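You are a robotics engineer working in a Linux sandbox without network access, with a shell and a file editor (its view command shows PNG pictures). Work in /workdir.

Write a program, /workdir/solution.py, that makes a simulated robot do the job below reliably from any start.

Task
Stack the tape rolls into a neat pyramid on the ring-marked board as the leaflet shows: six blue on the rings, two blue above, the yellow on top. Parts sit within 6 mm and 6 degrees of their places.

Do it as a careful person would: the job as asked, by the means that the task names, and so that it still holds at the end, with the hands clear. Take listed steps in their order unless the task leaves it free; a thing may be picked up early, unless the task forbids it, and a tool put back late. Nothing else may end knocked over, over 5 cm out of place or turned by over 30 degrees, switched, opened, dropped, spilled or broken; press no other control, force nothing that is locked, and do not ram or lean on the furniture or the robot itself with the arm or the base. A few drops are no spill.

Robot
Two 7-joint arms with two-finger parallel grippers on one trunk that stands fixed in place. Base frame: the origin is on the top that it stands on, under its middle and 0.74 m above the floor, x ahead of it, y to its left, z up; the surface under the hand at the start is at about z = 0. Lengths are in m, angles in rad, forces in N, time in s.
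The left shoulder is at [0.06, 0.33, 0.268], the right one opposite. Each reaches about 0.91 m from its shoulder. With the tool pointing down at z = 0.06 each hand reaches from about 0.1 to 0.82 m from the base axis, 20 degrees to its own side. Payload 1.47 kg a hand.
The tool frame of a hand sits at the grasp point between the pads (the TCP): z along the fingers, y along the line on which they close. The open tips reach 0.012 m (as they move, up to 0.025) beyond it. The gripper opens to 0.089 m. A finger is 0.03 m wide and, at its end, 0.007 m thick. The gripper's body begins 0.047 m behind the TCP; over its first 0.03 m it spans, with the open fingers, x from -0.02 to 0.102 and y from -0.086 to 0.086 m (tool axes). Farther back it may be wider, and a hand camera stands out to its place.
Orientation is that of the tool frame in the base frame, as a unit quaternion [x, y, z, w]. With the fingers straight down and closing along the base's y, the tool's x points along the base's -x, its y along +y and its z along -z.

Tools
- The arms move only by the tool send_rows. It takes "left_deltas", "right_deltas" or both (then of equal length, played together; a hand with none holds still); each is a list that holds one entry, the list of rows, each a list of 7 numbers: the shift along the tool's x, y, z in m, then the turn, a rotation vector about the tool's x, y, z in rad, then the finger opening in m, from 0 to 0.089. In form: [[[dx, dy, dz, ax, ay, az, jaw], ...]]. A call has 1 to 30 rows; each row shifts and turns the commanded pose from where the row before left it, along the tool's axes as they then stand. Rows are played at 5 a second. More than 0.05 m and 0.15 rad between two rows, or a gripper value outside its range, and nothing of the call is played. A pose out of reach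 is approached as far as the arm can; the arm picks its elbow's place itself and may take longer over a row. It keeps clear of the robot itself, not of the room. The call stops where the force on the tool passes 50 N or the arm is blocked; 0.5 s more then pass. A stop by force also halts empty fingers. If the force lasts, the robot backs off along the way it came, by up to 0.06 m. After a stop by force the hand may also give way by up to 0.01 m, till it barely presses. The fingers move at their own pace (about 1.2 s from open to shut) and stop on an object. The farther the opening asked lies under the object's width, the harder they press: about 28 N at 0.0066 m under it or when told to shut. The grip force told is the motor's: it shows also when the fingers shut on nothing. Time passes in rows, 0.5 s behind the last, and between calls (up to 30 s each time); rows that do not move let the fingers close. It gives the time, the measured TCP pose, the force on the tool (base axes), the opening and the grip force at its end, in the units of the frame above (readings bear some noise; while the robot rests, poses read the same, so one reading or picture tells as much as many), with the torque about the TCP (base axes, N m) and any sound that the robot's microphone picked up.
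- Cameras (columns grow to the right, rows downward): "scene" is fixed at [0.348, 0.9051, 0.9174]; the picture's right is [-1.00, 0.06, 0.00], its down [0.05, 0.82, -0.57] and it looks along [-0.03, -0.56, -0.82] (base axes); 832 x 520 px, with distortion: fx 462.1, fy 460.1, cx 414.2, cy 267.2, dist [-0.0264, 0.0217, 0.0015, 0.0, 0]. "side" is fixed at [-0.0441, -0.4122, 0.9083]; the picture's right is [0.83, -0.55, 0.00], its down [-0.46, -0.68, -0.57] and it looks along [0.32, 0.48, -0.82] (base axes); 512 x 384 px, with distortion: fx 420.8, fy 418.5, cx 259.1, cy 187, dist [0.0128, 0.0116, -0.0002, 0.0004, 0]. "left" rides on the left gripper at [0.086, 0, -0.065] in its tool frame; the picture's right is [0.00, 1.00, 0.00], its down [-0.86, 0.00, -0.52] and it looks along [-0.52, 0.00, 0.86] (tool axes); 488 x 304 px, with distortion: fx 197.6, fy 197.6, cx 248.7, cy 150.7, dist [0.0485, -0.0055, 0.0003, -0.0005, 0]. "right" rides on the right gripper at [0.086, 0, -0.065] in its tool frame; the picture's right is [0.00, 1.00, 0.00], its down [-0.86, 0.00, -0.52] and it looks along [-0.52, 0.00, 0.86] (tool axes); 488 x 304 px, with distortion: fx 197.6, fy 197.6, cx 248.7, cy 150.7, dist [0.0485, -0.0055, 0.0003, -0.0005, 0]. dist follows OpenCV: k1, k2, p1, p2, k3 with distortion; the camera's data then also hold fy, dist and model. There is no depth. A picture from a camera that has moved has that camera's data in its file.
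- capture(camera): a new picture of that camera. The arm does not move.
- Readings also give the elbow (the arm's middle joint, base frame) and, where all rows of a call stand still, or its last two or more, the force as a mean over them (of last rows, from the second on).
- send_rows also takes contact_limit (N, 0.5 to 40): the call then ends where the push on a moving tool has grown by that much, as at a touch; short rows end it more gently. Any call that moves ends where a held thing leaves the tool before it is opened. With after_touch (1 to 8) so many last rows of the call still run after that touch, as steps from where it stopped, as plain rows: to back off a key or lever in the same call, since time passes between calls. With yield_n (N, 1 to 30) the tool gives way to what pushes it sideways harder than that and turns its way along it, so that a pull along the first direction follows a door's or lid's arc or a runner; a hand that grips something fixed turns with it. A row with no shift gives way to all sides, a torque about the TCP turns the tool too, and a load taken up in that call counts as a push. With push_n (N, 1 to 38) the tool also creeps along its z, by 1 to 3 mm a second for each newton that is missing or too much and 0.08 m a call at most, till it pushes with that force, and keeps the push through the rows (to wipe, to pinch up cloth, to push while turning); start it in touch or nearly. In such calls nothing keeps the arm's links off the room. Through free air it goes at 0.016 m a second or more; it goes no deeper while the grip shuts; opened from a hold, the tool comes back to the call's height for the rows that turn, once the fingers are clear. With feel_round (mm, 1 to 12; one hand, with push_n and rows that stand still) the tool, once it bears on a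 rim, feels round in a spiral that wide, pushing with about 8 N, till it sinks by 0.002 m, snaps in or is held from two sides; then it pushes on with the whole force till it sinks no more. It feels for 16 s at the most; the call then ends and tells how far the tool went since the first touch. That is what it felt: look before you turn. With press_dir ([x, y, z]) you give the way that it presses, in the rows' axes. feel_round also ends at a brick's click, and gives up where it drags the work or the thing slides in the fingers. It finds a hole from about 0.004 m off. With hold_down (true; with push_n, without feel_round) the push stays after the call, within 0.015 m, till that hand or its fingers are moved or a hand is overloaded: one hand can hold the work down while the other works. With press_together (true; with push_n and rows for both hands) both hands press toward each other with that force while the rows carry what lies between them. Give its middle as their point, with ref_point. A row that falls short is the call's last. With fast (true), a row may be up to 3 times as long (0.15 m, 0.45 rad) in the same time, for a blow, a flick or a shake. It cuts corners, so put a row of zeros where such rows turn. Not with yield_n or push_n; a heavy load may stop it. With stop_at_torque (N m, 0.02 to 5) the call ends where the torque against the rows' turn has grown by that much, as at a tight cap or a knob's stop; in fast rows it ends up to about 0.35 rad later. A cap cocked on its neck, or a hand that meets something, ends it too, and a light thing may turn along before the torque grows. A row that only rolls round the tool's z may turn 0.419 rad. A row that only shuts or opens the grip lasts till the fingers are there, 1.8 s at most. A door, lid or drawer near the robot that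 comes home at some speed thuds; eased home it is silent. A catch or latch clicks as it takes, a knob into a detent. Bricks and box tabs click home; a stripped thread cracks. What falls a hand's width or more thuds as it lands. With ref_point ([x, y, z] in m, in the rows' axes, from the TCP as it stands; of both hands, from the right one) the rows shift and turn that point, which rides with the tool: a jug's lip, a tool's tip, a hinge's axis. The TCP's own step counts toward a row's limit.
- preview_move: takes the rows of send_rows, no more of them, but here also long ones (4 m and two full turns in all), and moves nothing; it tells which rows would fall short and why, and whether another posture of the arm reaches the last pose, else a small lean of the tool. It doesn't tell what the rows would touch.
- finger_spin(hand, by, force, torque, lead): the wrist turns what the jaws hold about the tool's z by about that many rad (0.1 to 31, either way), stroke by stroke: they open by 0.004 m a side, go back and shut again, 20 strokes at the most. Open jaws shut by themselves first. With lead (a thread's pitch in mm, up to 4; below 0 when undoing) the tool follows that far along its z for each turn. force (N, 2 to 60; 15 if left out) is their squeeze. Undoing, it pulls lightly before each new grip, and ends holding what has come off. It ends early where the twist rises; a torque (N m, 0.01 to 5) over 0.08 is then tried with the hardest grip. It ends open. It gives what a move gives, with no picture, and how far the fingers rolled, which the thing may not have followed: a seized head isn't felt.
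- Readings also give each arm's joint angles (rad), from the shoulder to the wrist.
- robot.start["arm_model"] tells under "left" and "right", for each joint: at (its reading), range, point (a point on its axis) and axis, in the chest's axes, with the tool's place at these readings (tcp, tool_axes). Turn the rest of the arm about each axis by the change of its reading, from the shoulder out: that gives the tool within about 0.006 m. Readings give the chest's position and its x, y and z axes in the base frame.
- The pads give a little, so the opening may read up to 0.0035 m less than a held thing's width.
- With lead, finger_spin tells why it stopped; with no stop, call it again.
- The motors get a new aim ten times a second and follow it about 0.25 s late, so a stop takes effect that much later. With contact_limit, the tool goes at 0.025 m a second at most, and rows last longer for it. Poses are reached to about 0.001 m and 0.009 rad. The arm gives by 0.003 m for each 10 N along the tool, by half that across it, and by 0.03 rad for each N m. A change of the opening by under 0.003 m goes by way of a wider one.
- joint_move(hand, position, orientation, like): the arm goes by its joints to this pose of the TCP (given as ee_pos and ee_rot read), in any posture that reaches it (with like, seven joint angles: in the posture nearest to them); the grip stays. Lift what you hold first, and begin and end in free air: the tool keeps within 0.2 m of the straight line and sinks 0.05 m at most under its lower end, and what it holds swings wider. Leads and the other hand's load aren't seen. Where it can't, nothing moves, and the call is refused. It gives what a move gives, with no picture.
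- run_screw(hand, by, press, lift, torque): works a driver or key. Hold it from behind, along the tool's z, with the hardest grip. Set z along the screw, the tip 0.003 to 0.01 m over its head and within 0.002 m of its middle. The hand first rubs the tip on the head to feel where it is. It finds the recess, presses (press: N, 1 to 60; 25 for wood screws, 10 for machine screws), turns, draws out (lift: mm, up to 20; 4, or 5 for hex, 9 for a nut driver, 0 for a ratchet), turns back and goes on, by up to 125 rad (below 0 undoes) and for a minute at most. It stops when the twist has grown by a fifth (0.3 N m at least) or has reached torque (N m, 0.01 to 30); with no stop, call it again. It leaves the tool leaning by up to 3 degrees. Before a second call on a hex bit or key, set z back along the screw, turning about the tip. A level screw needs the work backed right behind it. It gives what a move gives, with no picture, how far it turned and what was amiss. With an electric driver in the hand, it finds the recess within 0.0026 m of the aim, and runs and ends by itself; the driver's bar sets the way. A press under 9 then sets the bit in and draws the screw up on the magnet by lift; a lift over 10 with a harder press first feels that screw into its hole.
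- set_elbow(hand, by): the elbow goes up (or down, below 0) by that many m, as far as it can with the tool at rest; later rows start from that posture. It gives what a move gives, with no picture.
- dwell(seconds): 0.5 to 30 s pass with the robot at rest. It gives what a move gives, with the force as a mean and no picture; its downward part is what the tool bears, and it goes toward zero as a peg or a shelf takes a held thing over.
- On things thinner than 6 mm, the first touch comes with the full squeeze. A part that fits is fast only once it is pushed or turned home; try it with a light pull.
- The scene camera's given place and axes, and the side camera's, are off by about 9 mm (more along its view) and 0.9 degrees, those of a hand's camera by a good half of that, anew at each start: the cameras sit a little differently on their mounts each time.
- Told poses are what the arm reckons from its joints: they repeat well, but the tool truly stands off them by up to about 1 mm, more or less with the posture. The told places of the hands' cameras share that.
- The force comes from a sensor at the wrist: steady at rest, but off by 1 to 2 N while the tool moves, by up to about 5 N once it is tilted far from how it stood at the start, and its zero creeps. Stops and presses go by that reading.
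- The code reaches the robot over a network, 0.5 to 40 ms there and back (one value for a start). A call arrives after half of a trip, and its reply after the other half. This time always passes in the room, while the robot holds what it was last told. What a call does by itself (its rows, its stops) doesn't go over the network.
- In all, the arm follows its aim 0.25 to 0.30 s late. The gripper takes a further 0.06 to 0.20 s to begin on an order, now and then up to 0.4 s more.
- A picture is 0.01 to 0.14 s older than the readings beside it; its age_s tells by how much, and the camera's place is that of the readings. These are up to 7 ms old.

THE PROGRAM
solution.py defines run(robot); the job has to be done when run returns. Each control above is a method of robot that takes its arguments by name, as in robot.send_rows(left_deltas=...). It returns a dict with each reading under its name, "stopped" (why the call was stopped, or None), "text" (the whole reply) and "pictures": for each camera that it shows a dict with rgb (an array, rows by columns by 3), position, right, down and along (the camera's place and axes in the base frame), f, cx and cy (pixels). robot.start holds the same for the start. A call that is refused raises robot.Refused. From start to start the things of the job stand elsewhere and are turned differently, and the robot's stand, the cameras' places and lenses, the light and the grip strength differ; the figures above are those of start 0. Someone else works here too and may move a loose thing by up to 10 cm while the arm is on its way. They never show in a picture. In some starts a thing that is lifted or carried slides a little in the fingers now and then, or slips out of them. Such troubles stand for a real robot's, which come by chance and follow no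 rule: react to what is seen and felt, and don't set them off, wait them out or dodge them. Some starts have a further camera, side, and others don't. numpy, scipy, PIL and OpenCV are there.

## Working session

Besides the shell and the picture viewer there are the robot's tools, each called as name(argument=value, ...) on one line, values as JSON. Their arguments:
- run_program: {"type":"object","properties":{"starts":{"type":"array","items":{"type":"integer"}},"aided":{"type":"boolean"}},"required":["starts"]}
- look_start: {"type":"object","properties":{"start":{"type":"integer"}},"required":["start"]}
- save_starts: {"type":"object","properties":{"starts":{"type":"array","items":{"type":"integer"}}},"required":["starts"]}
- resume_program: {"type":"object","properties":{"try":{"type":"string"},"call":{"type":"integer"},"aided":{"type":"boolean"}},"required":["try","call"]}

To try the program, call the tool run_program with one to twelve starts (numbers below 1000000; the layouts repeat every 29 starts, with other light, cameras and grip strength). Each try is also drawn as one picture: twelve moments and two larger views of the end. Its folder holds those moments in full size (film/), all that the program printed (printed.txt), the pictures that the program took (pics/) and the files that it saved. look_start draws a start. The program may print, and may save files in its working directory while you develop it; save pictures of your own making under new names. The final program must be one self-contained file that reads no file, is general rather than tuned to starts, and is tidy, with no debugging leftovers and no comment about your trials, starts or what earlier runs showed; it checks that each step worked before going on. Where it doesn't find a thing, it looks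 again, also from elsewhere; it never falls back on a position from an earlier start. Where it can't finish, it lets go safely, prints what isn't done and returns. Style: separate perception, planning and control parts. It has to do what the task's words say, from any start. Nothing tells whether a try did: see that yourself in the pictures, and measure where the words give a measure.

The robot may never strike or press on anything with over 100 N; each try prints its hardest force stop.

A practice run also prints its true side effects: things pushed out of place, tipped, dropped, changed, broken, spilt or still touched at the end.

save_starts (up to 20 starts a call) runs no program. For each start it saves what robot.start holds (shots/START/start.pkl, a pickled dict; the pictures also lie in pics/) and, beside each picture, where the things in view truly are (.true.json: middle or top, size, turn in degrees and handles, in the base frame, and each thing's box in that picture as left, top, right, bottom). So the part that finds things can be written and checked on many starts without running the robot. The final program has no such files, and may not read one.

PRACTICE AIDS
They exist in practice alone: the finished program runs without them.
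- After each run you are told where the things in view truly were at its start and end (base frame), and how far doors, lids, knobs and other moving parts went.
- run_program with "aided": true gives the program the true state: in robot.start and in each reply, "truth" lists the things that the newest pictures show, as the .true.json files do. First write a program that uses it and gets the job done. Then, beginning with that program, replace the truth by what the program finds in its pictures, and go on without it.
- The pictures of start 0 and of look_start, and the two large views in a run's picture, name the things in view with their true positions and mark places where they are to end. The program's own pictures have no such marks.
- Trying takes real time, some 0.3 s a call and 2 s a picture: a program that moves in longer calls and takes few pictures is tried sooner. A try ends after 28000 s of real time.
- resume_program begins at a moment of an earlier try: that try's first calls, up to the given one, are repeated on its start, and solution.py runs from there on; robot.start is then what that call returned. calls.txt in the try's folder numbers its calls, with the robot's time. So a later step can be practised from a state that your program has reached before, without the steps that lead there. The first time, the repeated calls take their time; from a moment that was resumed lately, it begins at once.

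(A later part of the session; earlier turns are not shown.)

View /workdir/runs/026_start77001/film.png

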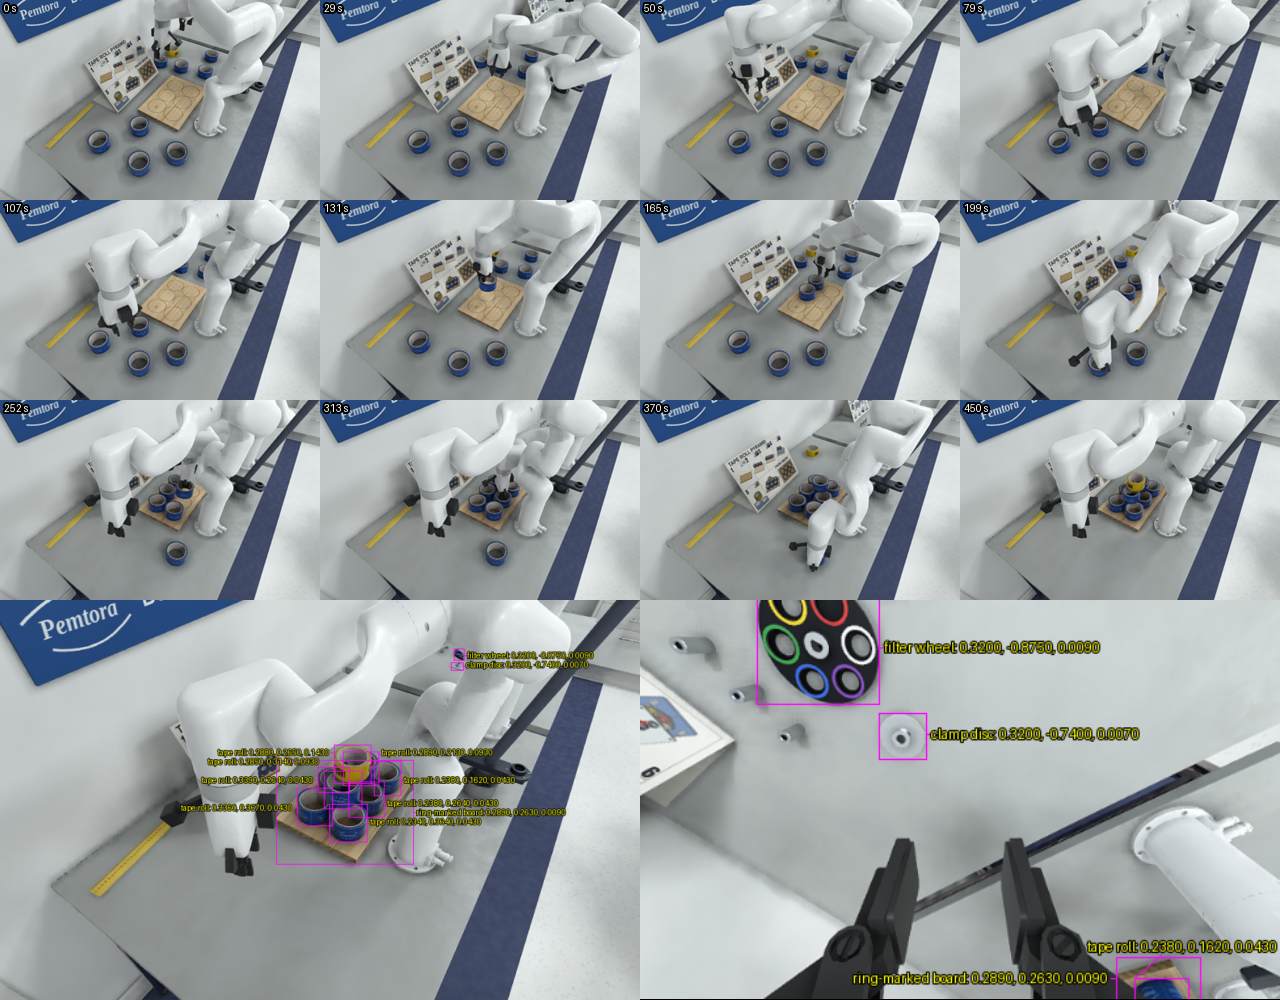

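```bash
cd /workdir && sed -n 160,200p src/c_plan.py; grep -n "^[A-Z_]* *=.*#" src/c_plan.py src/a_head.py | grep -i "plac\|seat\|neat\|off" | head
```

```text
    def missing(self, colour):
        return ROLL_COUNT[colour] - sum(roll.colour == colour for roll in self.rolls)

    def complete(self):
        return all(self.missing(colour) <= 0 for colour in ROLL_COUNT)

    def borne_by(self, roll):
        """The rolls that rest or lean on this one."""
        return [other for other in self.rolls if other.centre[2] > roll.centre[2] + 0.02
                and level_distance(other.centre, roll.centre) < 0.09 and not other.on_edge]

    def filling(self, slot):
        """The roll that sits well in the slot, if any."""
        roll = self.nearest(slot.colour, slot.centre(self.board), FAIR_FIT)
        if roll is None or roll.tilt > np.radians(4):
            return None
        good = np.linalg.norm(roll.centre - slot.centre(self.board)) < GOOD_FIT
        return roll if good or self.borne_by(roll) or self.tries[slot] >= 3 else None

    def slot_of(self, roll):
        if self.board is None:
            return None
        return next((slot for slot in SLOTS if self.filling(slot) is roll), None)

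    def open_slots(self):
        return [slot for slot in SLOTS if self.board is None or self.filling(slot) is None]

    def in_the_way(self, slot):
        """The rolls that take up the slot's room or the room above it."""
        centre = slot.centre(self.board)
        blocking = []
        for roll in self.rolls:
            home = self.slot_of(roll)
            if home is not None and home.layer <= slot.layer:
                continue
            if level_distance(roll.centre, centre) < 0.0985 and roll.top > centre[2] - 0.02:
                blocking.append(roll)
        return blocking

    def free_depth(self):
        """The x up to which the room is known to be free of the wall: things stand that far."""
src/c_plan.py:19:GOOD_FIT = 0.003                # a roll farther off its place is set down again
```

run_program(starts=[77012,77013,77014,77015,77016,77017,77018,77019,77020])

```text
start 77012: the program ran to its end; ended at 422 s after 240 calls; force stops 0; side effects: none; picture: runs/027_start77012/film.png
truly, at the start (base frame, m): ring-marked board middle [0.347, 0.012, 0.009], turned -91.0 degrees; tape roll middle [0.105, 0.155, 0.025], turned -97.0 degrees; tape roll middle [0.259, -0.287, 0.025], turned -35.0 degrees; tape roll middle [0.222, 0.457, 0.025], turned 179.0 degrees; tape roll middle [0.159, -0.45, 0.025], turned -147.0 degrees; tape roll middle [0.413, 0.274, 0.025], turned 98.0 degrees; tape roll middle [0.433, -0.299, 0.025], turned 157.0 degrees; tape roll middle [0.613, -0.287, 0.025], turned -43.0 degrees; tape roll middle [0.505, -0.463, 0.025], turned 67.0 degrees; leaflet middle [0.617, 0.025, 0.133], turned -98.0 degrees
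truly, at the end (base frame, m): ring-marked board middle [0.347, 0.012, 0.009], turned -91.0 degrees; tape roll middle [0.348, 0.062, 0.093], turned -126.0 degrees; tape roll middle [0.297, 0.012, 0.043], turned 88.0 degrees; tape roll middle [0.298, 0.113, 0.043], turned -119.0 degrees; tape roll middle [0.294, -0.092, 0.043], turned 55.0 degrees; tape roll middle [0.399, 0.009, 0.043], turned 60.0 degrees; tape roll middle [0.347, -0.041, 0.093], turned -163.0 degrees; tape roll middle [0.402, 0.111, 0.043], turned -65.0 degrees; tape roll middle [0.395, -0.093, 0.043], turned -15.0 degrees; tape roll middle [0.347, 0.01, 0.143], turned 132.0 degrees
Set down: blue roll, back row, at +0.000 m along the board, 1.8 mm off.
Set down: blue roll, back row, at +0.102 m along the board, 1.8 mm off.
Set down: blue roll, back row, at -0.102 m along the board, 2.1 mm off.
Set down: blue roll, front row, at +0.102 m along the board, 2.0 mm off.
Set down: blue roll, front row, at +0.000 m along the board, 1.3 mm off.
Set down: blue roll, front row, at -0.102 m along the board, 1.4 mm off.
Set down: blue roll, second layer, at -0.051 m along the board, 0.9 mm off.
Set down: blue roll, second layer, at +0.051 m along the board, 1.8 mm off.
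Set down: yellow roll, top, at +0.000 m along the board, 1.5 mm off.
The pyramid stands.

start 77013: the program ran to its end; ended at 404 s after 234 calls; force stops 0; side effects: none; picture: runs/027_start77013/film.png
truly, at the start (base frame, m): ring-marked board middle [0.319, 0.119, 0.009], turned 167.0 degrees; tape roll middle [0.277, 0.376, 0.025], turned -65.0 degrees; tape roll middle [0.198, -0.196, 0.025], turned -3.0 degrees; tape roll middle [0.132, 0.527, 0.025], turned 6.0 degrees; tape roll middle [0.277, -0.399, 0.025], turned 37.0 degrees; tape roll middle [0.439, 0.37, 0.025], turned 162.0 degrees; tape roll middle [0.357, -0.15, 0.025], turned 128.0 degrees; tape roll middle [0.426, 0.54, 0.025], turned -164.0 degrees; tape roll middle [0.537, -0.18, 0.025], turned 77.0 degrees; tape roll middle [0.428, -0.314, 0.025], turned -174.0 degrees; leaflet middle [0.65, 0.136, 0.133], turned -87.0 degrees
truly, at the end (base frame, m): ring-marked board middle [0.319, 0.119, 0.009], turned 167.0 degrees; tape roll middle [0.271, 0.131, 0.093], turned -123.0 degrees; tape roll middle [0.308, 0.07, 0.043], turned -71.0 degrees; tape roll middle [0.23, 0.192, 0.043], turned -102.0 degrees; tape roll middle [0.207, 0.093, 0.043], turned -79.0 degrees; tape roll middle [0.43, 0.148, 0.043], turned 129.0 degrees; tape roll middle [0.369, 0.109, 0.093], turned -175.0 degrees; tape roll middle [0.331, 0.169, 0.043], turned 139.0 degrees; tape roll middle [0.407, 0.047, 0.043], turned 100.0 degrees; tape roll middle [0.319, 0.12, 0.143], turned -154.0 degrees; clamp disc middle [0.37, -0.89, 0.007], turned -90.0 degrees
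Set down: blue roll, back row, at -0.102 m along the board, 1.0 mm off.
Set down: blue roll, back row, at +0.000 m along the board, 1.1 mm off.
Set down: blue roll, back row, at +0.102 m along the board, 1.9 mm off.
Set down: blue roll, front row, at +0.000 m along the board, 1.1 mm off.
Set down: blue roll, front row, at -0.102 m along the board, 1.1 mm off.
Set down: blue roll, front row, at +0.102 m along the board, 0.6 mm off.
Set down: blue roll, second layer, at -0.051 m along the board, 1.8 mm off.
Set down: blue roll, second layer, at +0.051 m along the board, 1.3 mm off.
Set down: yellow roll, top, at +0.000 m along the board, 1.5 mm off.
The pyramid stands.

start 77014: the program ran to its end; ended at 423 s after 238 calls; force stops 0; side effects: none; picture: runs/027_start77014/film.png
truly, at the start (base frame, m): ring-marked board middle [0.337, 0.15, 0.009], turned -90.0 degrees; tape roll middle [0.183, 0.405, 0.025], turned -174.0 degrees; tape roll middle [0.232, -0.121, 0.025], turned -12.0 degrees; tape roll middle [0.157, 0.577, 0.025], turned -136.0 degrees; tape roll middle [0.234, -0.333, 0.025], turned -12.0 degrees; tape roll middle [0.322, 0.448, 0.025], turned 97.0 degrees; tape roll middle [0.381, -0.13, 0.025], turned 162.0 degrees; tape roll middle [0.539, 0.603, 0.025], turned 46.0 degrees; tape roll middle [0.568, -0.133, 0.025], turned -119.0 degrees; tape roll middle [0.388, -0.31, 0.025], turned -175.0 degrees; leaflet middle [0.645, 0.174, 0.133], turned -88.0 degrees
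truly, at the end (base frame, m): ring-marked board middle [0.337, 0.15, 0.009], turned -90.0 degrees; tape roll middle [0.335, 0.203, 0.093], turned 124.0 degrees; tape roll middle [0.288, 0.049, 0.043], turned 68.0 degrees; tape roll middle [0.284, 0.253, 0.043], turned 119.0 degrees; tape roll middle [0.337, 0.101, 0.093], turned -10.0 degrees; tape roll middle [0.387, 0.152, 0.043], turned 47.0 degrees; tape roll middle [0.286, 0.152, 0.043], turned -14.0 degrees; tape roll middle [0.386, 0.255, 0.043], turned 6.0 degrees; tape roll middle [0.389, 0.05, 0.043], turned -97.0 degrees; tape roll middle [0.336, 0.152, 0.143], turned 151.0 degrees; clamp disc middle [0.37, -0.84, 0.007], turned -90.0 degrees; filter wheel middle [0.37, -0.975, 0.009], turned -65.0 degrees
Set down: blue roll, back row, at +0.000 m along the board, 0.8 mm off.
Set down: blue roll, back row, at +0.102 m along the board, 1.0 mm off.
Set down: blue roll, back row, at -0.102 m along the board, 1.9 mm off.
Set down: blue roll, front row, at -0.102 m along the board, 1.3 mm off.
Set down: blue roll, front row, at +0.000 m along the board, 1.8 mm off.
Set down: blue roll, front row, at +0.102 m along the board, 1.1 mm off.
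Set down: blue roll, second layer, at -0.051 m along the board, 1.6 mm off.
Set down: blue roll, second layer, at +0.051 m along the board, 1.8 mm off.
Set down: yellow roll, top, at +0.000 m along the board, 2.0 mm off.
The pyramid stands.

start 77015: the program ran to its end; ended at 426 s after 244 calls; force stops 0; side effects: none; picture: runs/027_start77015/film.png
truly, at the start (base frame, m): ring-marked board middle [0.321, 0.168, 0.009], turned -179.0 degrees; tape roll middle [0.192, 0.416, 0.025], turned 104.0 degrees; tape roll middle [0.249, -0.062, 0.025], turned -27.0 degrees; tape roll middle [0.203, 0.571, 0.025], turned 93.0 degrees; tape roll middle [0.227, -0.248, 0.025], turned 76.0 degrees; tape roll middle [0.356, 0.444, 0.025], turned 17.0 degrees; tape roll middle [0.399, -0.047, 0.025], turned 144.0 degrees; tape roll middle [0.396, 0.648, 0.025], turned -117.0 degrees; tape roll middle [0.584, -0.071, 0.025], turned -117.0 degrees; tape roll middle [0.432, -0.203, 0.025], turned 173.0 degrees; leaflet middle [0.646, 0.227, 0.133], turned -92.0 degrees
truly, at the end (base frame, m): ring-marked board middle [0.321, 0.168, 0.009], turned -179.0 degrees; tape roll middle [0.273, 0.168, 0.093], turned 35.0 degrees; tape roll middle [0.219, 0.218, 0.043], turned 62.0 degrees; tape roll middle [0.322, 0.219, 0.043], turned 14.0 degrees; tape roll middle [0.221, 0.117, 0.043], turned 47.0 degrees; tape roll middle [0.374, 0.169, 0.093], turned 38.0 degrees; tape roll middle [0.424, 0.119, 0.043], turned 156.0 degrees; tape roll middle [0.425, 0.222, 0.043], turned 170.0 degrees; tape roll middle [0.323, 0.118, 0.043], turned -79.0 degrees; tape roll middle [0.323, 0.169, 0.143], turned -114.0 degrees; clamp disc middle [0.37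, -0.79, 0.007], turned -90.0 degrees; filter wheel middle [0.37, -0.925, 0.009], turned -65.0 degrees
Set down: blue roll, back row, at +0.102 m along the board, 0.9 mm off.
Set down: blue roll, back row, at +0.000 m along the board, 1.5 mm off.
Set down: blue roll, back row, at -0.102 m along the board, 0.6 mm off.
Set down: blue roll, front row, at +0.102 m along the board, 1.4 mm off.
Set down: blue roll, front row, at +0.000 m along the board, 0.9 mm off.
Set down: blue roll, front row, at -0.102 m along the board, 2.3 mm off.
Set down: blue roll, second layer, at +0.051 m along the board, 1.8 mm off.
Set down: blue roll, second layer, at -0.051 m along the board, 1.9 mm off.
Set down: yellow roll, top, at +0.000 m along the board, 2.0 mm off.
The pyramid stands.

start 77016: the program ran to its end; ended at 431 s after 243 calls; force stops 0; side effects: none; picture: runs/027_start77016/film.png
truly, at the start (base frame, m): ring-marked board middle [0.355, 0.2, 0.009], turned -90.0 degrees; tape roll middle [0.236, 0.45, 0.025], turned 6.0 degrees; tape roll middle [0.265, -0.083, 0.025], turned -23.0 degrees; tape roll middle [0.235, 0.636, 0.025], turned 179.0 degrees; tape roll middle [0.283, -0.243, 0.025], turned -125.0 degrees; tape roll middle [0.44, 0.484, 0.025], turned 173.0 degrees; tape roll middle [0.419, -0.069, 0.025], turned 133.0 degrees; tape roll middle [0.423, 0.665, 0.025], turned -157.0 degrees; tape roll middle [0.594, -0.104, 0.025], turned -29.0 degrees; tape roll middle [0.555, -0.271, 0.025], turned -44.0 degrees; leaflet middle [0.628, 0.24, 0.133], turned -91.0 degrees
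truly, at the end (base frame, m): ring-marked board middle [0.355, 0.2, 0.009], turned -90.0 degrees; tape roll middle [0.355, 0.25, 0.093], turned -41.0 degrees; tape roll middle [0.305, 0.198, 0.043], turned 25.0 degrees; tape roll middle [0.302, 0.301, 0.043], turned 88.0 degrees; tape roll middle [0.305, 0.098, 0.043], turned 19.0 degrees; tape roll middle [0.406, 0.2, 0.043], turned 138.0 degrees; tape roll middle [0.356, 0.148, 0.093], turned 149.0 degrees; tape roll middle [0.407, 0.301, 0.043], turned 160.0 degrees; tape roll middle [0.406, 0.098, 0.043], turned -4.0 degrees; tape roll middle [0.355, 0.2, 0.143], turned -84.0 degrees; clamp disc middle [0.37, -0.79, 0.007], turned -90.0 degrees; filter wheel middle [0.37, -0.925, 0.009], turned -65.0 degrees
Set down: blue roll, back row, at +0.102 m along the board, 0.2 mm off.
Set down: blue roll, back row, at +0.000 m along the board, 0.4 mm off.
Set down: blue roll, back row, at -0.102 m along the board, 1.2 mm off.
Set down: blue roll, front row, at -0.102 m along the board, 1.6 mm off.
Set down: blue roll, front row, at +0.000 m along the board, 2.2 mm off.
Set down: blue roll, front row, at +0.102 m along the board, 0.6 mm off.
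Set down: blue roll, second layer, at -0.051 m along the board, 0.4 mm off.
Set down: blue roll, second layer, at +0.051 m along the board, 1.1 mm off.
Set down: yellow roll, top, at +0.000 m along the board, 0.3 mm off.
The pyramid stands.

start 77017: the program ran to its end; ended at 438 s after 246 calls; force stops 0; side effects: none; picture: runs/027_start77017/film.png
truly, at the start (base frame, m): ring-marked board middle [0.331, 0.192, 0.009], turned 179.0 degrees; tape roll middle [0.212, 0.405, 0.025], turned -111.0 degrees; tape roll middle [0.276, -0.035, 0.025], turned -53.0 degrees; tape roll middle [0.292, 0.652, 0.025], turned 24.0 degrees; tape roll middle [0.271, -0.224, 0.025], turned -3.0 degrees; tape roll middle [0.363, 0.434, 0.025], turned 94.0 degrees; tape roll middle [0.43, -0.016, 0.025], turned -10.0 degrees; tape roll middle [0.551, 0.557, 0.025], turned 165.0 degrees; tape roll middle [0.625, -0.066, 0.025], turned 28.0 degrees; tape roll middle [0.405, -0.226, 0.025], turned 126.0 degrees; leaflet middle [0.652, 0.247, 0.133], turned -92.0 degrees
truly, at the end (base frame, m): ring-marked board middle [0.331, 0.192, 0.009], turned 179.0 degrees; tape roll middle [0.279, 0.195, 0.093], turned 174.0 degrees; tape roll middle [0.23, 0.247, 0.043], turned 179.0 degrees; tape roll middle [0.331, 0.244, 0.043], turned 93.0 degrees; tape roll middle [0.227, 0.145, 0.043], turned 175.0 degrees; tape roll middle [0.381, 0.192, 0.093], turned 13.0 degrees; tape roll middle [0.43, 0.14, 0.043], turned 25.0 degrees; tape roll middle [0.433, 0.243, 0.043], turned 77.0 degrees; tape roll middle [0.33, 0.143, 0.043], turned 59.0 degrees; tape roll middle [0.33, 0.193, 0.143], turned -34.0 degrees; clamp disc middle [0.37, -0.79, 0.007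], turned -90.0 degrees; filter wheel middle [0.37, -0.925, 0.009], turned -65.0 degrees
Set down: blue roll, back row, at -0.102 m along the board, 0.5 mm off.
Set down: blue roll, back row, at +0.000 m along the board, 1.1 mm off.
Set down: blue roll, back row, at +0.102 m along the board, 1.5 mm off.
Set down: blue roll, front row, at +0.000 m along the board, 1.6 mm off.
Set down: blue roll, front row, at -0.102 m along the board, 0.7 mm off.
Set down: blue roll, front row, at +0.102 m along the board, 0.5 mm off.
Set down: blue roll, second layer, at -0.051 m along the board, 1.4 mm off.
Set down: blue roll, second layer, at +0.051 m along the board, 0.7 mm off.
Set down: yellow roll, top, at +0.000 m along the board, 1.4 mm off.
The pyramid stands.

start 77018: the program ran to its end; ended at 425 s after 240 calls; force stops 0; side effects: none; picture: runs/027_start77018/film.png
truly, at the start (base frame, m): ring-marked board middle [0.401, 0.16, 0.009], turned -89.0 degrees; tape roll middle [0.343, 0.419, 0.025], turned -83.0 degrees; tape roll middle [0.413, -0.131, 0.025], turned -24.0 degrees; tape roll middle [0.174, 0.489, 0.025], turned 30.0 degrees; tape roll middle [0.259, -0.204, 0.025], turned 53.0 degrees; tape roll middle [0.501, 0.465, 0.025], turned 176.0 degrees; tape roll middle [0.628, -0.233, 0.025], turned -151.0 degrees; tape roll middle [0.381, 0.623, 0.025], turned -88.0 degrees; tape roll middle [0.574, -0.102, 0.025], turned -93.0 degrees; tape roll middle [0.412, -0.331, 0.025], turned 179.0 degrees; leaflet middle [0.664, 0.177, 0.133], turned -89.0 degrees
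truly, at the end (base frame, m): ring-marked board middle [0.401, 0.16, 0.009], turned -89.0 degrees; tape roll middle [0.401, 0.211, 0.093], turned -118.0 degrees; tape roll middle [0.453, 0.162, 0.043], turned 14.0 degrees; tape roll middle [0.351, 0.16, 0.043], turned -171.0 degrees; tape roll middle [0.352, 0.057, 0.043], turned 144.0 degrees; tape roll middle [0.451, 0.264, 0.043], turned 131.0 degrees; tape roll middle [0.454, 0.059, 0.043], turned -116.0 degrees; tape roll middle [0.35, 0.262, 0.043], turned -131.0 degrees; tape roll middle [0.402, 0.111, 0.093], turned -67.0 degrees; tape roll middle [0.4, 0.161, 0.143], turned -124.0 degrees; clamp disc middle [0.37, -0.84, 0.007], turned -90.0 degrees; filter wheel middle [0.37, -0.975, 0.009], turned -65.0 degrees
Set down: blue roll, back row, at +0.000 m along the board, 1.9 mm off.
Set down: blue roll, back row, at +0.102 m along the board, 1.4 mm off.
Set down: blue roll, back row, at -0.102 m along the board, 1.3 mm off.
Set down: blue roll, front row, at +0.000 m along the board, 1.4 mm off.
Set down: blue roll, front row, at -0.102 m along the board, 2.0 mm off.
Set down: blue roll, front row, at +0.102 m along the board, 0.6 mm off.
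Set down: blue roll, second layer, at +0.051 m along the board, 2.0 mm off.
Set down: blue roll, second layer, at -0.051 m along the board, 1.1 mm off.
Set down: yellow roll, top, at +0.000 m along the board, 1.5 mm off.
The pyramid stands.

start 77019: the program ran to its end; ended at 418 s after 236 calls; force stops 0; side effects: none; picture: runs/027_start77019/film.png
truly, at the start (base frame, m): ring-marked board middle [0.329, 0.198, 0.009], turned -12.0 degrees; tape roll middle [0.263, 0.522, 0.025], turned 91.0 degrees; tape roll middle [0.135, -0.071, 0.025], turned 19.0 degrees; tape roll middle [0.122, 0.592, 0.025], turned 99.0 degrees; tape roll middle [0.287, -0.205, 0.025], turned -167.0 degrees; tape roll middle [0.428, 0.45, 0.025], turned -178.0 degrees; tape roll middle [0.367, -0.053, 0.025], turned 122.0 degrees; tape roll middle [0.521, 0.612, 0.025], turned 160.0 degrees; tape roll middle [0.661, -0.101, 0.025], turned -123.0 degrees; tape roll middle [0.519, -0.201, 0.025], turned 97.0 degrees; leaflet middle [0.658, 0.223, 0.133], turned -88.0 degrees
truly, at the end (base frame, m): ring-marked board middle [0.329, 0.198, 0.009], turned -12.0 degrees; tape roll middle [0.341, 0.247, 0.043], turned 81.0 degrees; tape roll middle [0.219, 0.168, 0.043], turned -66.0 degrees; tape roll middle [0.281, 0.209, 0.093], turned -5.0 degrees; tape roll middle [0.321, 0.149, 0.043], turned 141.0 degrees; tape roll middle [0.38, 0.187, 0.093], turned 137.0 degrees; tape roll middle [0.24, 0.269, 0.043], turned 23.0 degrees; tape roll middle [0.44, 0.226, 0.043], turned 61.0 degrees; tape roll middle [0.419, 0.128, 0.043], turned -90.0 degrees; tape roll middle [0.33, 0.198, 0.143], turned 145.0 degrees; clamp disc middle [0.37, -0.79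, 0.007], turned -90.0 degrees; filter wheel middle [0.37, -0.925, 0.009], turned -65.0 degrees
Set down: blue roll, back row, at -0.102 m along the board, 1.4 mm off.
Set down: blue roll, back row, at +0.000 m along the board, 0.9 mm off.
Set down: blue roll, back row, at +0.102 m along the board, 0.5 mm off.
Set down: blue roll, front row, at +0.102 m along the board, 0.8 mm off.
Set down: blue roll, front row, at -0.102 m along the board, 0.7 mm off.
Set down: blue roll, front row, at +0.000 m along the board, 2.2 mm off.
Set down: blue roll, second layer, at -0.051 m along the board, 1.2 mm off.
Set down: blue roll, second layer, at +0.051 m along the board, 0.8 mm off.
Set down: yellow roll, top, at +0.000 m along the board, 0.4 mm off.
The pyramid stands.

start 77020: the program ran to its end; ended at 390 s after 230 calls; force stops 0; side effects: none; picture: runs/027_start77020/film.png
truly, at the start (base frame, m): ring-marked board middle [0.329, 0.256, 0.009], turned -11.0 degrees; tape roll middle [0.194, 0.504, 0.025], turned 158.0 degrees; tape roll middle [0.144, -0.039, 0.025], turned -50.0 degrees; tape roll middle [0.214, 0.659, 0.025], turned 17.0 degrees; tape roll middle [0.179, -0.237, 0.025], turned -12.0 degrees; tape roll middle [0.355, 0.494, 0.025], turned -167.0 degrees; tape roll middle [0.362, -0.015, 0.025], turned 162.0 degrees; tape roll middle [0.419, 0.622, 0.025], turned -170.0 degrees; tape roll middle [0.633, -0.086, 0.025], turned -60.0 degrees; tape roll middle [0.347, -0.194, 0.025], turned -30.0 degrees; leaflet middle [0.656, 0.264, 0.133], turned -89.0 degrees
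truly, at the end (base frame, m): ring-marked board middle [0.329, 0.256, 0.009], turned -11.0 degrees; tape roll middle [0.279, 0.266, 0.093], turned 86.0 degrees; tape roll middle [0.379, 0.247, 0.093], turned 10.0 degrees; tape roll middle [0.239, 0.326, 0.043], turned -55.0 degrees; tape roll middle [0.218, 0.225, 0.043], turned -128.0 degrees; tape roll middle [0.439, 0.288, 0.043], turned 159.0 degrees; tape roll middle [0.419, 0.187, 0.043], turned -84.0 degrees; tape roll middle [0.34, 0.306, 0.043], turned 146.0 degrees; tape roll middle [0.318, 0.205, 0.043], turned -17.0 degrees; tape roll middle [0.329, 0.256, 0.143], turned 17.0 degrees; clamp disc middle [0.37, -0.79, 0.007], turned -90.0 degrees; filter wheel middle [0.37, -0.925, 0.009], turned -65.0 degrees
Set down: blue roll, back row, at -0.102 m along the board, 1.1 mm off.
Set down: blue roll, back row, at +0.000 m along the board, 0.7 mm off.
Set down: blue roll, back row, at +0.102 m along the board, 0.9 mm off.
Set down: blue roll, front row, at -0.102 m along the board, 0.9 mm off.
Set down: blue roll, front row, at +0.000 m along the board, 1.4 mm off.
Set down: blue roll, front row, at +0.102 m along the board, 0.7 mm off.
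Set down: blue roll, second layer, at -0.051 m along the board, 0.7 mm off.
Set down: blue roll, second layer, at +0.051 m along the board, 1.0 mm off.
Set down: yellow roll, top, at +0.000 m along the board, 1.3 mm off.
The pyramid stands.
```

run_program(starts=[77021,77022,77023,77024,77025,77026,77027,77028])

```text
start 77021: the program ran to its end; ended at 383 s after 228 calls; force stops 0; side effects: none; picture: runs/028_start77021/film.png
truly, at the start (base frame, m): ring-marked board middle [0.355, 0.25, 0.009], turned -90.0 degrees; tape roll middle [0.244, 0.543, 0.025], turned 169.0 degrees; tape roll middle [0.262, -0.013, 0.025], turned -42.0 degrees; tape roll middle [0.102, 0.717, 0.025], turned 155.0 degrees; tape roll middle [0.244, -0.2, 0.025], turned 150.0 degrees; tape roll middle [0.429, 0.523, 0.025], turned -56.0 degrees; tape roll middle [0.424, -0.03, 0.025], turned 85.0 degrees; tape roll middle [0.341, 0.729, 0.025], turned -107.0 degrees; tape roll middle [0.611, -0.061, 0.025], turned 12.0 degrees; tape roll middle [0.452, -0.228, 0.025], turned -143.0 degrees; leaflet middle [0.635, 0.294, 0.133], turned -95.0 degrees
truly, at the end (base frame, m): ring-marked board middle [0.355, 0.25, 0.009], turned -90.0 degrees; tape roll middle [0.354, 0.302, 0.093], turned 117.0 degrees; tape roll middle [0.302, 0.251, 0.043], turned 76.0 degrees; tape roll middle [0.302, 0.354, 0.043], turned 13.0 degrees; tape roll middle [0.302, 0.148, 0.043], turned -86.0 degrees; tape roll middle [0.406, 0.25, 0.043], turned -56.0 degrees; tape roll middle [0.353, 0.199, 0.093], turned 103.0 degrees; tape roll middle [0.404, 0.353, 0.043], turned -156.0 degrees; tape roll middle [0.406, 0.148, 0.043], turned 31.0 degrees; tape roll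 middle [0.353, 0.25, 0.143], turned -103.0 degrees; clamp disc middle [0.37, -0.74, 0.007], turned -90.0 degrees; filter wheel middle [0.37, -0.875, 0.009], turned -65.0 degrees
Set down: blue roll, back row, at +0.102 m along the board, 0.7 mm off.
Set down: blue roll, back row, at +0.000 m along the board, 0.6 mm off.
Set down: blue roll, back row, at -0.102 m along the board, 1.6 mm off.
Set down: blue roll, front row, at +0.000 m along the board, 1.9 mm off.
Set down: blue roll, front row, at -0.102 m along the board, 2.2 mm off.
Set down: blue roll, front row, at +0.102 m along the board, 1.4 mm off.
Set down: blue roll, second layer, at -0.051 m along the board, 1.0 mm off.
Set down: blue roll, second layer, at +0.051 m along the board, 1.5 mm off.
Set down: yellow roll, top, at +0.000 m along the board, 1.9 mm off.
The pyramid stands.

start 77022: the program ran to its end; ended at 425 s after 239 calls; force stops 0; side effects: none; picture: runs/028_start77022/film.png
truly, at the start (base frame, m): ring-marked board middle [0.355, 0.25, 0.009], turned -90.0 degrees; tape roll middle [0.212, 0.504, 0.025], turned -83.0 degrees; tape roll middle [0.278, -0.073, 0.025], turned -24.0 degrees; tape roll middle [0.13, 0.644, 0.025], turned 0.0 degrees; tape roll middle [0.3, -0.261, 0.025], turned 76.0 degrees; tape roll middle [0.39, 0.577, 0.025], turned -106.0 degrees; tape roll middle [0.422, -0.042, 0.025], turned -66.0 degrees; tape roll middle [0.448, 0.726, 0.025], turned -33.0 degrees; tape roll middle [0.656, -0.051, 0.025], turned 90.0 degrees; tape roll middle [0.561, -0.194, 0.025], turned -117.0 degrees; leaflet middle [0.644, 0.274, 0.133], turned -90.0 degrees
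truly, at the end (base frame, m): ring-marked board middle [0.355, 0.25, 0.009], turned -90.0 degrees; tape roll middle [0.354, 0.302, 0.093], turned -137.0 degrees; tape roll middle [0.304, 0.251, 0.043], turned 5.0 degrees; tape roll middle [0.303, 0.352, 0.043], turned -134.0 degrees; tape roll middle [0.305, 0.148, 0.043], turned -94.0 degrees; tape roll middle [0.407, 0.251, 0.043], turned -94.0 degrees; tape roll middle [0.355, 0.2, 0.093], turned -44.0 degrees; tape roll middle [0.406, 0.353, 0.043], turned -71.0 degrees; tape roll middle [0.406, 0.149, 0.043], turned 120.0 degrees; tape roll middle [0.355, 0.25, 0.143], turned -51.0 degrees; clamp disc middle [0.37, -0.74, 0.007], turned -90.0 degrees; filter wheel middle [0.37, -0.875, 0.009], turned -65.0 degrees
Set down: blue roll, back row, at +0.102 m along the board, 0.9 mm off.
Set down: blue roll, back row, at +0.000 m along the board, 1.5 mm off.
Set down: blue roll, back row, at -0.102 m along the board, 0.6 mm off.
Set down: blue roll, front row, at +0.000 m along the board, 1.2 mm off.
Set down: blue roll, front row, at -0.102 m along the board, 0.2 mm off.
Set down: blue roll, front row, at +0.102 m along the board, 0.9 mm off.
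Set down: blue roll, second layer, at -0.051 m along the board, 1.8 mm off.
Set down: blue roll, second layer, at +0.051 m along the board, 1.4 mm off.
Set down: yellow roll, top, at +0.000 m along the board, 0.4 mm off.
The pyramid stands.

start 77023: the program ran to its end; ended at 424 s after 252 calls; force stops 0; side effects: none; picture: runs/028_start77023/film.png
truly, at the start (base frame, m): ring-marked board middle [0.322, 0.219, 0.009], turned -90.0 degrees; tape roll middle [0.277, 0.481, 0.025], turned -94.0 degrees; tape roll middle [0.246, -0.05, 0.025], turned -127.0 degrees; tape roll middle [0.16, 0.621, 0.025], turned 48.0 degrees; tape roll middle [0.191, -0.244, 0.025], turned 122.0 degrees; tape roll middle [0.4, 0.505, 0.025], turned 79.0 degrees; tape roll middle [0.411, -0.06, 0.025], turned 154.0 degrees; tape roll middle [0.528, 0.632, 0.025], turned 91.0 degrees; tape roll middle [0.674, -0.124, 0.025], turned 165.0 degrees; tape roll middle [0.515, -0.225, 0.025], turned 66.0 degrees; leaflet middle [0.622, 0.227, 0.133], turned -99.0 degrees
truly, at the end (base frame, m): ring-marked board middle [0.322, 0.219, 0.009], turned -90.0 degrees; tape roll middle [0.322, 0.269, 0.093], turned -127.0 degrees; tape roll middle [0.271, 0.218, 0.043], turned -11.0 degrees; tape roll middle [0.27, 0.321, 0.043], turned -94.0 degrees; tape roll middle [0.321, 0.167, 0.093], turned 166.0 degrees; tape roll middle [0.373, 0.219, 0.043], turned 90.0 degrees; tape roll middle [0.27, 0.117, 0.043], turned 169.0 degrees; tape roll middle [0.372, 0.32, 0.043], turned 44.0 degrees; tape roll middle [0.372, 0.116, 0.043], turned -155.0 degrees; tape roll middle [0.322, 0.219, 0.143], turned 112.0 degrees; clamp disc middle [0.37, -0.79,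 0.007], turned -90.0 degrees; filter wheel middle [0.37, -0.925, 0.009], turned -65.0 degrees
Set down: blue roll, back row, at +0.102 m along the board, 1.9 mm off.
Set down: blue roll, back row, at +0.000 m along the board, 1.1 mm off.
Set down: blue roll, back row, at -0.102 m along the board, 2.4 mm off.
Set down: blue roll, front row, at -0.102 m along the board, 1.8 mm off.
Set down: blue roll, front row, at +0.000 m along the board, 2.2 mm off.
Set down: blue roll, front row, at +0.102 m along the board, 2.0 mm off.
Set down: blue roll, back row, at -0.102 m along the board, 2.1 mm off.
Set down: blue roll, second layer, at +0.051 m along the board, 1.8 mm off.
Set down: blue roll, second layer, at -0.051 m along the board, 2.3 mm off.
Set down: yellow roll, top, at +0.000 m along the board, 0.8 mm off.
The pyramid stands.

start 77024: the program ran to its end; ended at 404 s after 235 calls; force stops 0; side effects: none; picture: runs/028_start77024/film.png
truly, at the start (base frame, m): ring-marked board middle [0.31, 0.207, 0.009], turned -93.0 degrees; tape roll middle [0.25, 0.484, 0.025], turned -107.0 degrees; tape roll middle [0.186, -0.078, 0.025], turned -128.0 degrees; tape roll middle [0.248, 0.663, 0.025], turned -26.0 degrees; tape roll middle [0.239, -0.23, 0.025], turned 107.0 degrees; tape roll middle [0.432, 0.487, 0.025], turned 82.0 degrees; tape roll middle [0.374, -0.065, 0.025], turned 155.0 degrees; tape roll middle [0.482, 0.67, 0.025], turned 43.0 degrees; tape roll middle [0.571, -0.15, 0.025], turned 109.0 degrees; tape roll middle [0.406, -0.247, 0.025], turned -120.0 degrees; leaflet middle [0.634, 0.172, 0.133], turned -90.0 degrees
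truly, at the end (base frame, m): ring-marked board middle [0.31, 0.207, 0.009], turned -93.0 degrees; tape roll middle [0.312, 0.257, 0.093], turned -163.0 degrees; tape roll middle [0.254, 0.106, 0.043], turned -137.0 degrees; tape roll middle [0.263, 0.311, 0.043], turned -155.0 degrees; tape roll middle [0.307, 0.155, 0.093], turned 146.0 degrees; tape roll middle [0.361, 0.204, 0.043], turned 39.0 degrees; tape roll middle [0.258, 0.208, 0.043], turned -174.0 degrees; tape roll middle [0.364, 0.305, 0.043], turned 2.0 degrees; tape roll middle [0.355, 0.103, 0.043], turned 153.0 degrees; tape roll middle [0.309, 0.206, 0.143], turned -92.0 degrees; clamp disc middle [0.37, -0.79, 0.007], turned -90.0 degrees; filter wheel middle [0.37, -0.925, 0.009], turned -65.0 degrees
Set down: blue roll, back row, at +0.000 m along the board, 0.9 mm off.
Set down: blue roll, back row, at +0.102 m along the board, 1.3 mm off.
Set down: blue roll, back row, at -0.102 m along the board, 2.3 mm off.
Set down: blue roll, front row, at +0.000 m along the board, 1.5 mm off.
Set down: blue roll, front row, at -0.102 m along the board, 1.1 mm off.
Set down: blue roll, front row, at +0.102 m along the board, 0.8 mm off.
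Set down: blue roll, second layer, at +0.051 m along the board, 0.7 mm off.
Set down: blue roll, second layer, at -0.051 m along the board, 1.1 mm off.
Set down: yellow roll, top, at +0.000 m along the board, 1.0 mm off.
The pyramid stands.

start 77025: the program ran to its end; ended at 391 s after 232 calls; force stops 0; side effects: none; picture: runs/028_start77025/film.png
truly, at the start (base frame, m): ring-marked board middle [0.314, 0.246, 0.009], turned -90.0 degrees; tape roll middle [0.09, 0.463, 0.025], turned 93.0 degrees; tape roll middle [0.176, -0.033, 0.025], turned -21.0 degrees; tape roll middle [0.086, 0.614, 0.025], turned -103.0 degrees; tape roll middle [0.235, -0.192, 0.025], turned -38.0 degrees; tape roll middle [0.274, 0.534, 0.025], turned 84.0 degrees; tape roll middle [0.433, -0.023, 0.025], turned 168.0 degrees; tape roll middle [0.269, 0.677, 0.025], turned -23.0 degrees; tape roll middle [0.568, -0.055, 0.025], turned 21.0 degrees; tape roll middle [0.424, -0.23, 0.025], turned 15.0 degrees; leaflet middle [0.576, 0.295, 0.133], turned -85.0 degrees
truly, at the end (base frame, m): ring-marked board middle [0.314, 0.246, 0.009], turned -90.0 degrees; tape roll middle [0.265, 0.246, 0.043], turned -48.0 degrees; tape roll middle [0.265, 0.143, 0.043], turned -56.0 degrees; tape roll middle [0.264, 0.349, 0.043], turned 144.0 degrees; tape roll middle [0.316, 0.195, 0.093], turned 4.0 degrees; tape roll middle [0.315, 0.297, 0.093], turned 47.0 degrees; tape roll middle [0.367, 0.245, 0.043], turned 170.0 degrees; tape roll middle [0.365, 0.348, 0.043], turned -34.0 degrees; tape roll middle [0.366, 0.145, 0.043], turned 46.0 degrees; tape roll middle [0.316, 0.246, 0.143], turned 53.0 degrees; clamp disc middle [0.32, -0.74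, 0.007], turned -90.0 degrees; filter wheel middle [0.32, -0.875, 0.009], turned -65.0 degrees
Set down: blue roll, back row, at +0.102 m along the board, 0.9 mm off.
Set down: blue roll, back row, at +0.000 m along the board, 1.9 mm off.
Set down: blue roll, back row, at -0.102 m along the board, 0.5 mm off.
Set down: blue roll, front row, at +0.000 m along the board, 2.0 mm off.
The held roll's rim doesn't show; going by the grip and by touch.
Set down: blue roll, front row, at -0.102 m along the board, 1.5 mm off.
Set down: blue roll, front row, at +0.102 m along the board, 1.9 mm off.
Set down: blue roll, second layer, at +0.051 m along the board, 2.1 mm off.
Set down: blue roll, second layer, at -0.051 m along the board, 1.3 mm off.
Set down: yellow roll, top, at +0.000 m along the board, 2.2 mm off.
The pyramid stands.

start 77026: the program ran to its end; ended at 395 s after 233 calls; force stops 0; side effects: none; picture: runs/028_start77026/film.png
truly, at the start (base frame, m): ring-marked board middle [0.38, 0.212, 0.009], turned -87.0 degrees; tape roll middle [0.334, 0.473, 0.025], turned -80.0 degrees; tape roll middle [0.166, -0.023, 0.025], turned -66.0 degrees; tape roll middle [0.062, 0.514, 0.025], turned -141.0 degrees; tape roll middle [0.224, -0.175, 0.025], turned -16.0 degrees; tape roll middle [0.471, 0.513, 0.025], turned 95.0 degrees; tape roll middle [0.373, -0.081, 0.025], turned 166.0 degrees; tape roll middle [0.395, 0.7, 0.025], turned -17.0 degrees; tape roll middle [0.642, -0.106, 0.025], turned 1.0 degrees; tape roll middle [0.412, -0.256, 0.025], turned -175.0 degrees; leaflet middle [0.667, 0.23, 0.133], turned -90.0 degrees
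truly, at the end (base frame, m): ring-marked board middle [0.38, 0.212, 0.009], turned -87.0 degrees; tape roll middle [0.38, 0.264, 0.093], turned -119.0 degrees; tape roll middle [0.336, 0.109, 0.043], turned 51.0 degrees; tape roll middle [0.325, 0.312, 0.043], turned -162.0 degrees; tape roll middle [0.383, 0.162, 0.093], turned 31.0 degrees; tape roll middle [0.432, 0.215, 0.043], turned 61.0 degrees; tape roll middle [0.329, 0.211, 0.043], turned -163.0 degrees; tape roll middle [0.427, 0.317, 0.043], turned -65.0 degrees; tape roll middle [0.437, 0.113, 0.043], turned 29.0 degrees; tape roll middle [0.381, 0.212, 0.143], turned 4.0 degrees; clamp disc middle [0.37, -0.79, 0.007], turned -90.0 degrees; filter wheel middle [0.37, -0.925, 0.009], turned -65.0 degrees
Set down: blue roll, back row, at +0.102 m along the board, 1.0 mm off.
Set down: blue roll, back row, at +0.000 m along the board, 1.8 mm off.
Set down: blue roll, back row, at -0.102 m along the board, 1.6 mm off.
Set down: blue roll, front row, at -0.102 m along the board, 1.4 mm off.
Set down: blue roll, front row, at +0.000 m along the board, 1.2 mm off.
Set down: blue roll, front row, at +0.102 m along the board, 2.1 mm off.
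Set down: blue roll, second layer, at +0.051 m along the board, 1.6 mm off.
Set down: blue roll, second layer, at -0.051 m along the board, 2.7 mm off.
Set down: yellow roll, top, at +0.000 m along the board, 0.9 mm off.
The pyramid stands.

start 77027: the program ran to its end; ended at 398 s after 233 calls; force stops 0; side effects: none; picture: runs/028_start77027/film.png
truly, at the start (base frame, m): ring-marked board middle [0.345, 0.204, 0.009], turned -98.0 degrees; tape roll middle [0.214, 0.484, 0.025], turned -90.0 degrees; tape roll middle [0.194, -0.091, 0.025], turned 8.0 degrees; tape roll middle [0.278, 0.689, 0.025], turned -165.0 degrees; tape roll middle [0.195, -0.269, 0.025], turned 177.0 degrees; tape roll middle [0.372, 0.499, 0.025], turned -161.0 degrees; tape roll middle [0.346, -0.089, 0.025], turned 56.0 degrees; tape roll middle [0.469, 0.652, 0.025], turned 145.0 degrees; tape roll middle [0.563, -0.217, 0.025], turned -72.0 degrees; tape roll middle [0.392, -0.266, 0.025], turned -81.0 degrees; leaflet middle [0.661, 0.172, 0.133], turned -90.0 degrees
truly, at the end (base frame, m): ring-marked board middle [0.345, 0.204, 0.009], turned -98.0 degrees; tape roll middle [0.352, 0.256, 0.093], turned -153.0 degrees; tape roll middle [0.338, 0.154, 0.093], turned 84.0 degrees; tape roll middle [0.306, 0.313, 0.043], turned 106.0 degrees; tape roll middle [0.281, 0.11, 0.043], turned -71.0 degrees; tape roll middle [0.396, 0.198, 0.043], turned 143.0 degrees; tape roll middle [0.294, 0.211, 0.043], turned 117.0 degrees; tape roll middle [0.407, 0.3, 0.043], turned 105.0 degrees; tape roll middle [0.382, 0.097, 0.043], turned -64.0 degrees; tape roll middle [0.347, 0.204, 0.143], turned -94.0 degrees; clamp disc middle [0.37,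 -0.79, 0.007], turned -90.0 degrees; filter wheel middle [0.37, -0.925, 0.009], turned -65.0 degrees
Set down: blue roll, back row, at +0.000 m along the board, 1.1 mm off.
Set down: blue roll, back row, at -0.102 m along the board, 1.8 mm off.
Set down: blue roll, back row, at +0.102 m along the board, 0.6 mm off.
Set down: blue roll, front row, at +0.102 m along the board, 0.8 mm off.
Set down: blue roll, front row, at +0.000 m along the board, 1.0 mm off.
Set down: blue roll, front row, at -0.102 m along the board, 1.1 mm off.
Set down: blue roll, second layer, at -0.051 m along the board, 1.9 mm off.
Set down: blue roll, second layer, at +0.051 m along the board, 1.0 mm off.
Set down: yellow roll, top, at +0.000 m along the board, 1.9 mm off.
The pyramid stands.

start 77028: the program ran to its end; ended at 394 s after 231 calls; force stops 0; side effects: none; picture: runs/028_start77028/film.png
truly, at the start (base frame, m): ring-marked board middle [0.355, 0.25, 0.009], turned -90.0 degrees; tape roll middle [0.193, 0.512, 0.025], turned -91.0 degrees; tape roll middle [0.166, -0.014, 0.025], turned 35.0 degrees; tape roll middle [0.252, 0.669, 0.025], turned -34.0 degrees; tape roll middle [0.263, -0.16, 0.025], turned 78.0 degrees; tape roll middle [0.464, 0.511, 0.025], turned 120.0 degrees; tape roll middle [0.394, -0.011, 0.025], turned 20.0 degrees; tape roll middle [0.516, 0.744, 0.025], turned -134.0 degrees; tape roll middle [0.68, -0.074, 0.025], turned 125.0 degrees; tape roll middle [0.411, -0.176, 0.025], turned -54.0 degrees; leaflet middle [0.655, 0.237, 0.133], turned -87.0 degrees
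truly, at the end (base frame, m): ring-marked board middle [0.355, 0.25, 0.009], turned -90.0 degrees; tape roll middle [0.354, 0.302, 0.093], turned -156.0 degrees; tape roll middle [0.303, 0.148, 0.043], turned -20.0 degrees; tape roll middle [0.303, 0.351, 0.043], turned -157.0 degrees; tape roll middle [0.354, 0.199, 0.093], turned 117.0 degrees; tape roll middle [0.406, 0.25, 0.043], turned 42.0 degrees; tape roll middle [0.304, 0.249, 0.043], turned 147.0 degrees; tape roll middle [0.406, 0.352, 0.043], turned -172.0 degrees; tape roll middle [0.405, 0.148, 0.043], turned 140.0 degrees; tape roll middle [0.355, 0.251, 0.143], turned -19.0 degrees; clamp disc middle [0.37, -0.74, 0.007], turned -90.0 degrees; filter wheel middle [0.37, -0.875, 0.009], turned -65.0 degrees
Set down: blue roll, back row, at +0.102 m along the board, 1.3 mm off.
Set down: blue roll, back row, at -0.102 m along the board, 1.4 mm off.
Set down: blue roll, back row, at +0.000 m along the board, 0.6 mm off.
Set down: blue roll, front row, at +0.000 m along the board, 1.1 mm off.
Set down: blue roll, front row, at -0.102 m along the board, 1.6 mm off.
Set down: blue roll, front row, at +0.102 m along the board, 1.2 mm off.
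Set down: blue roll, second layer, at -0.051 m along the board, 1.5 mm off.
Set down: blue roll, second layer, at +0.051 m along the board, 1.3 mm off.
Set down: yellow roll, top, at +0.000 m along the board, 1.2 mm off.
The pyramid stands.
```

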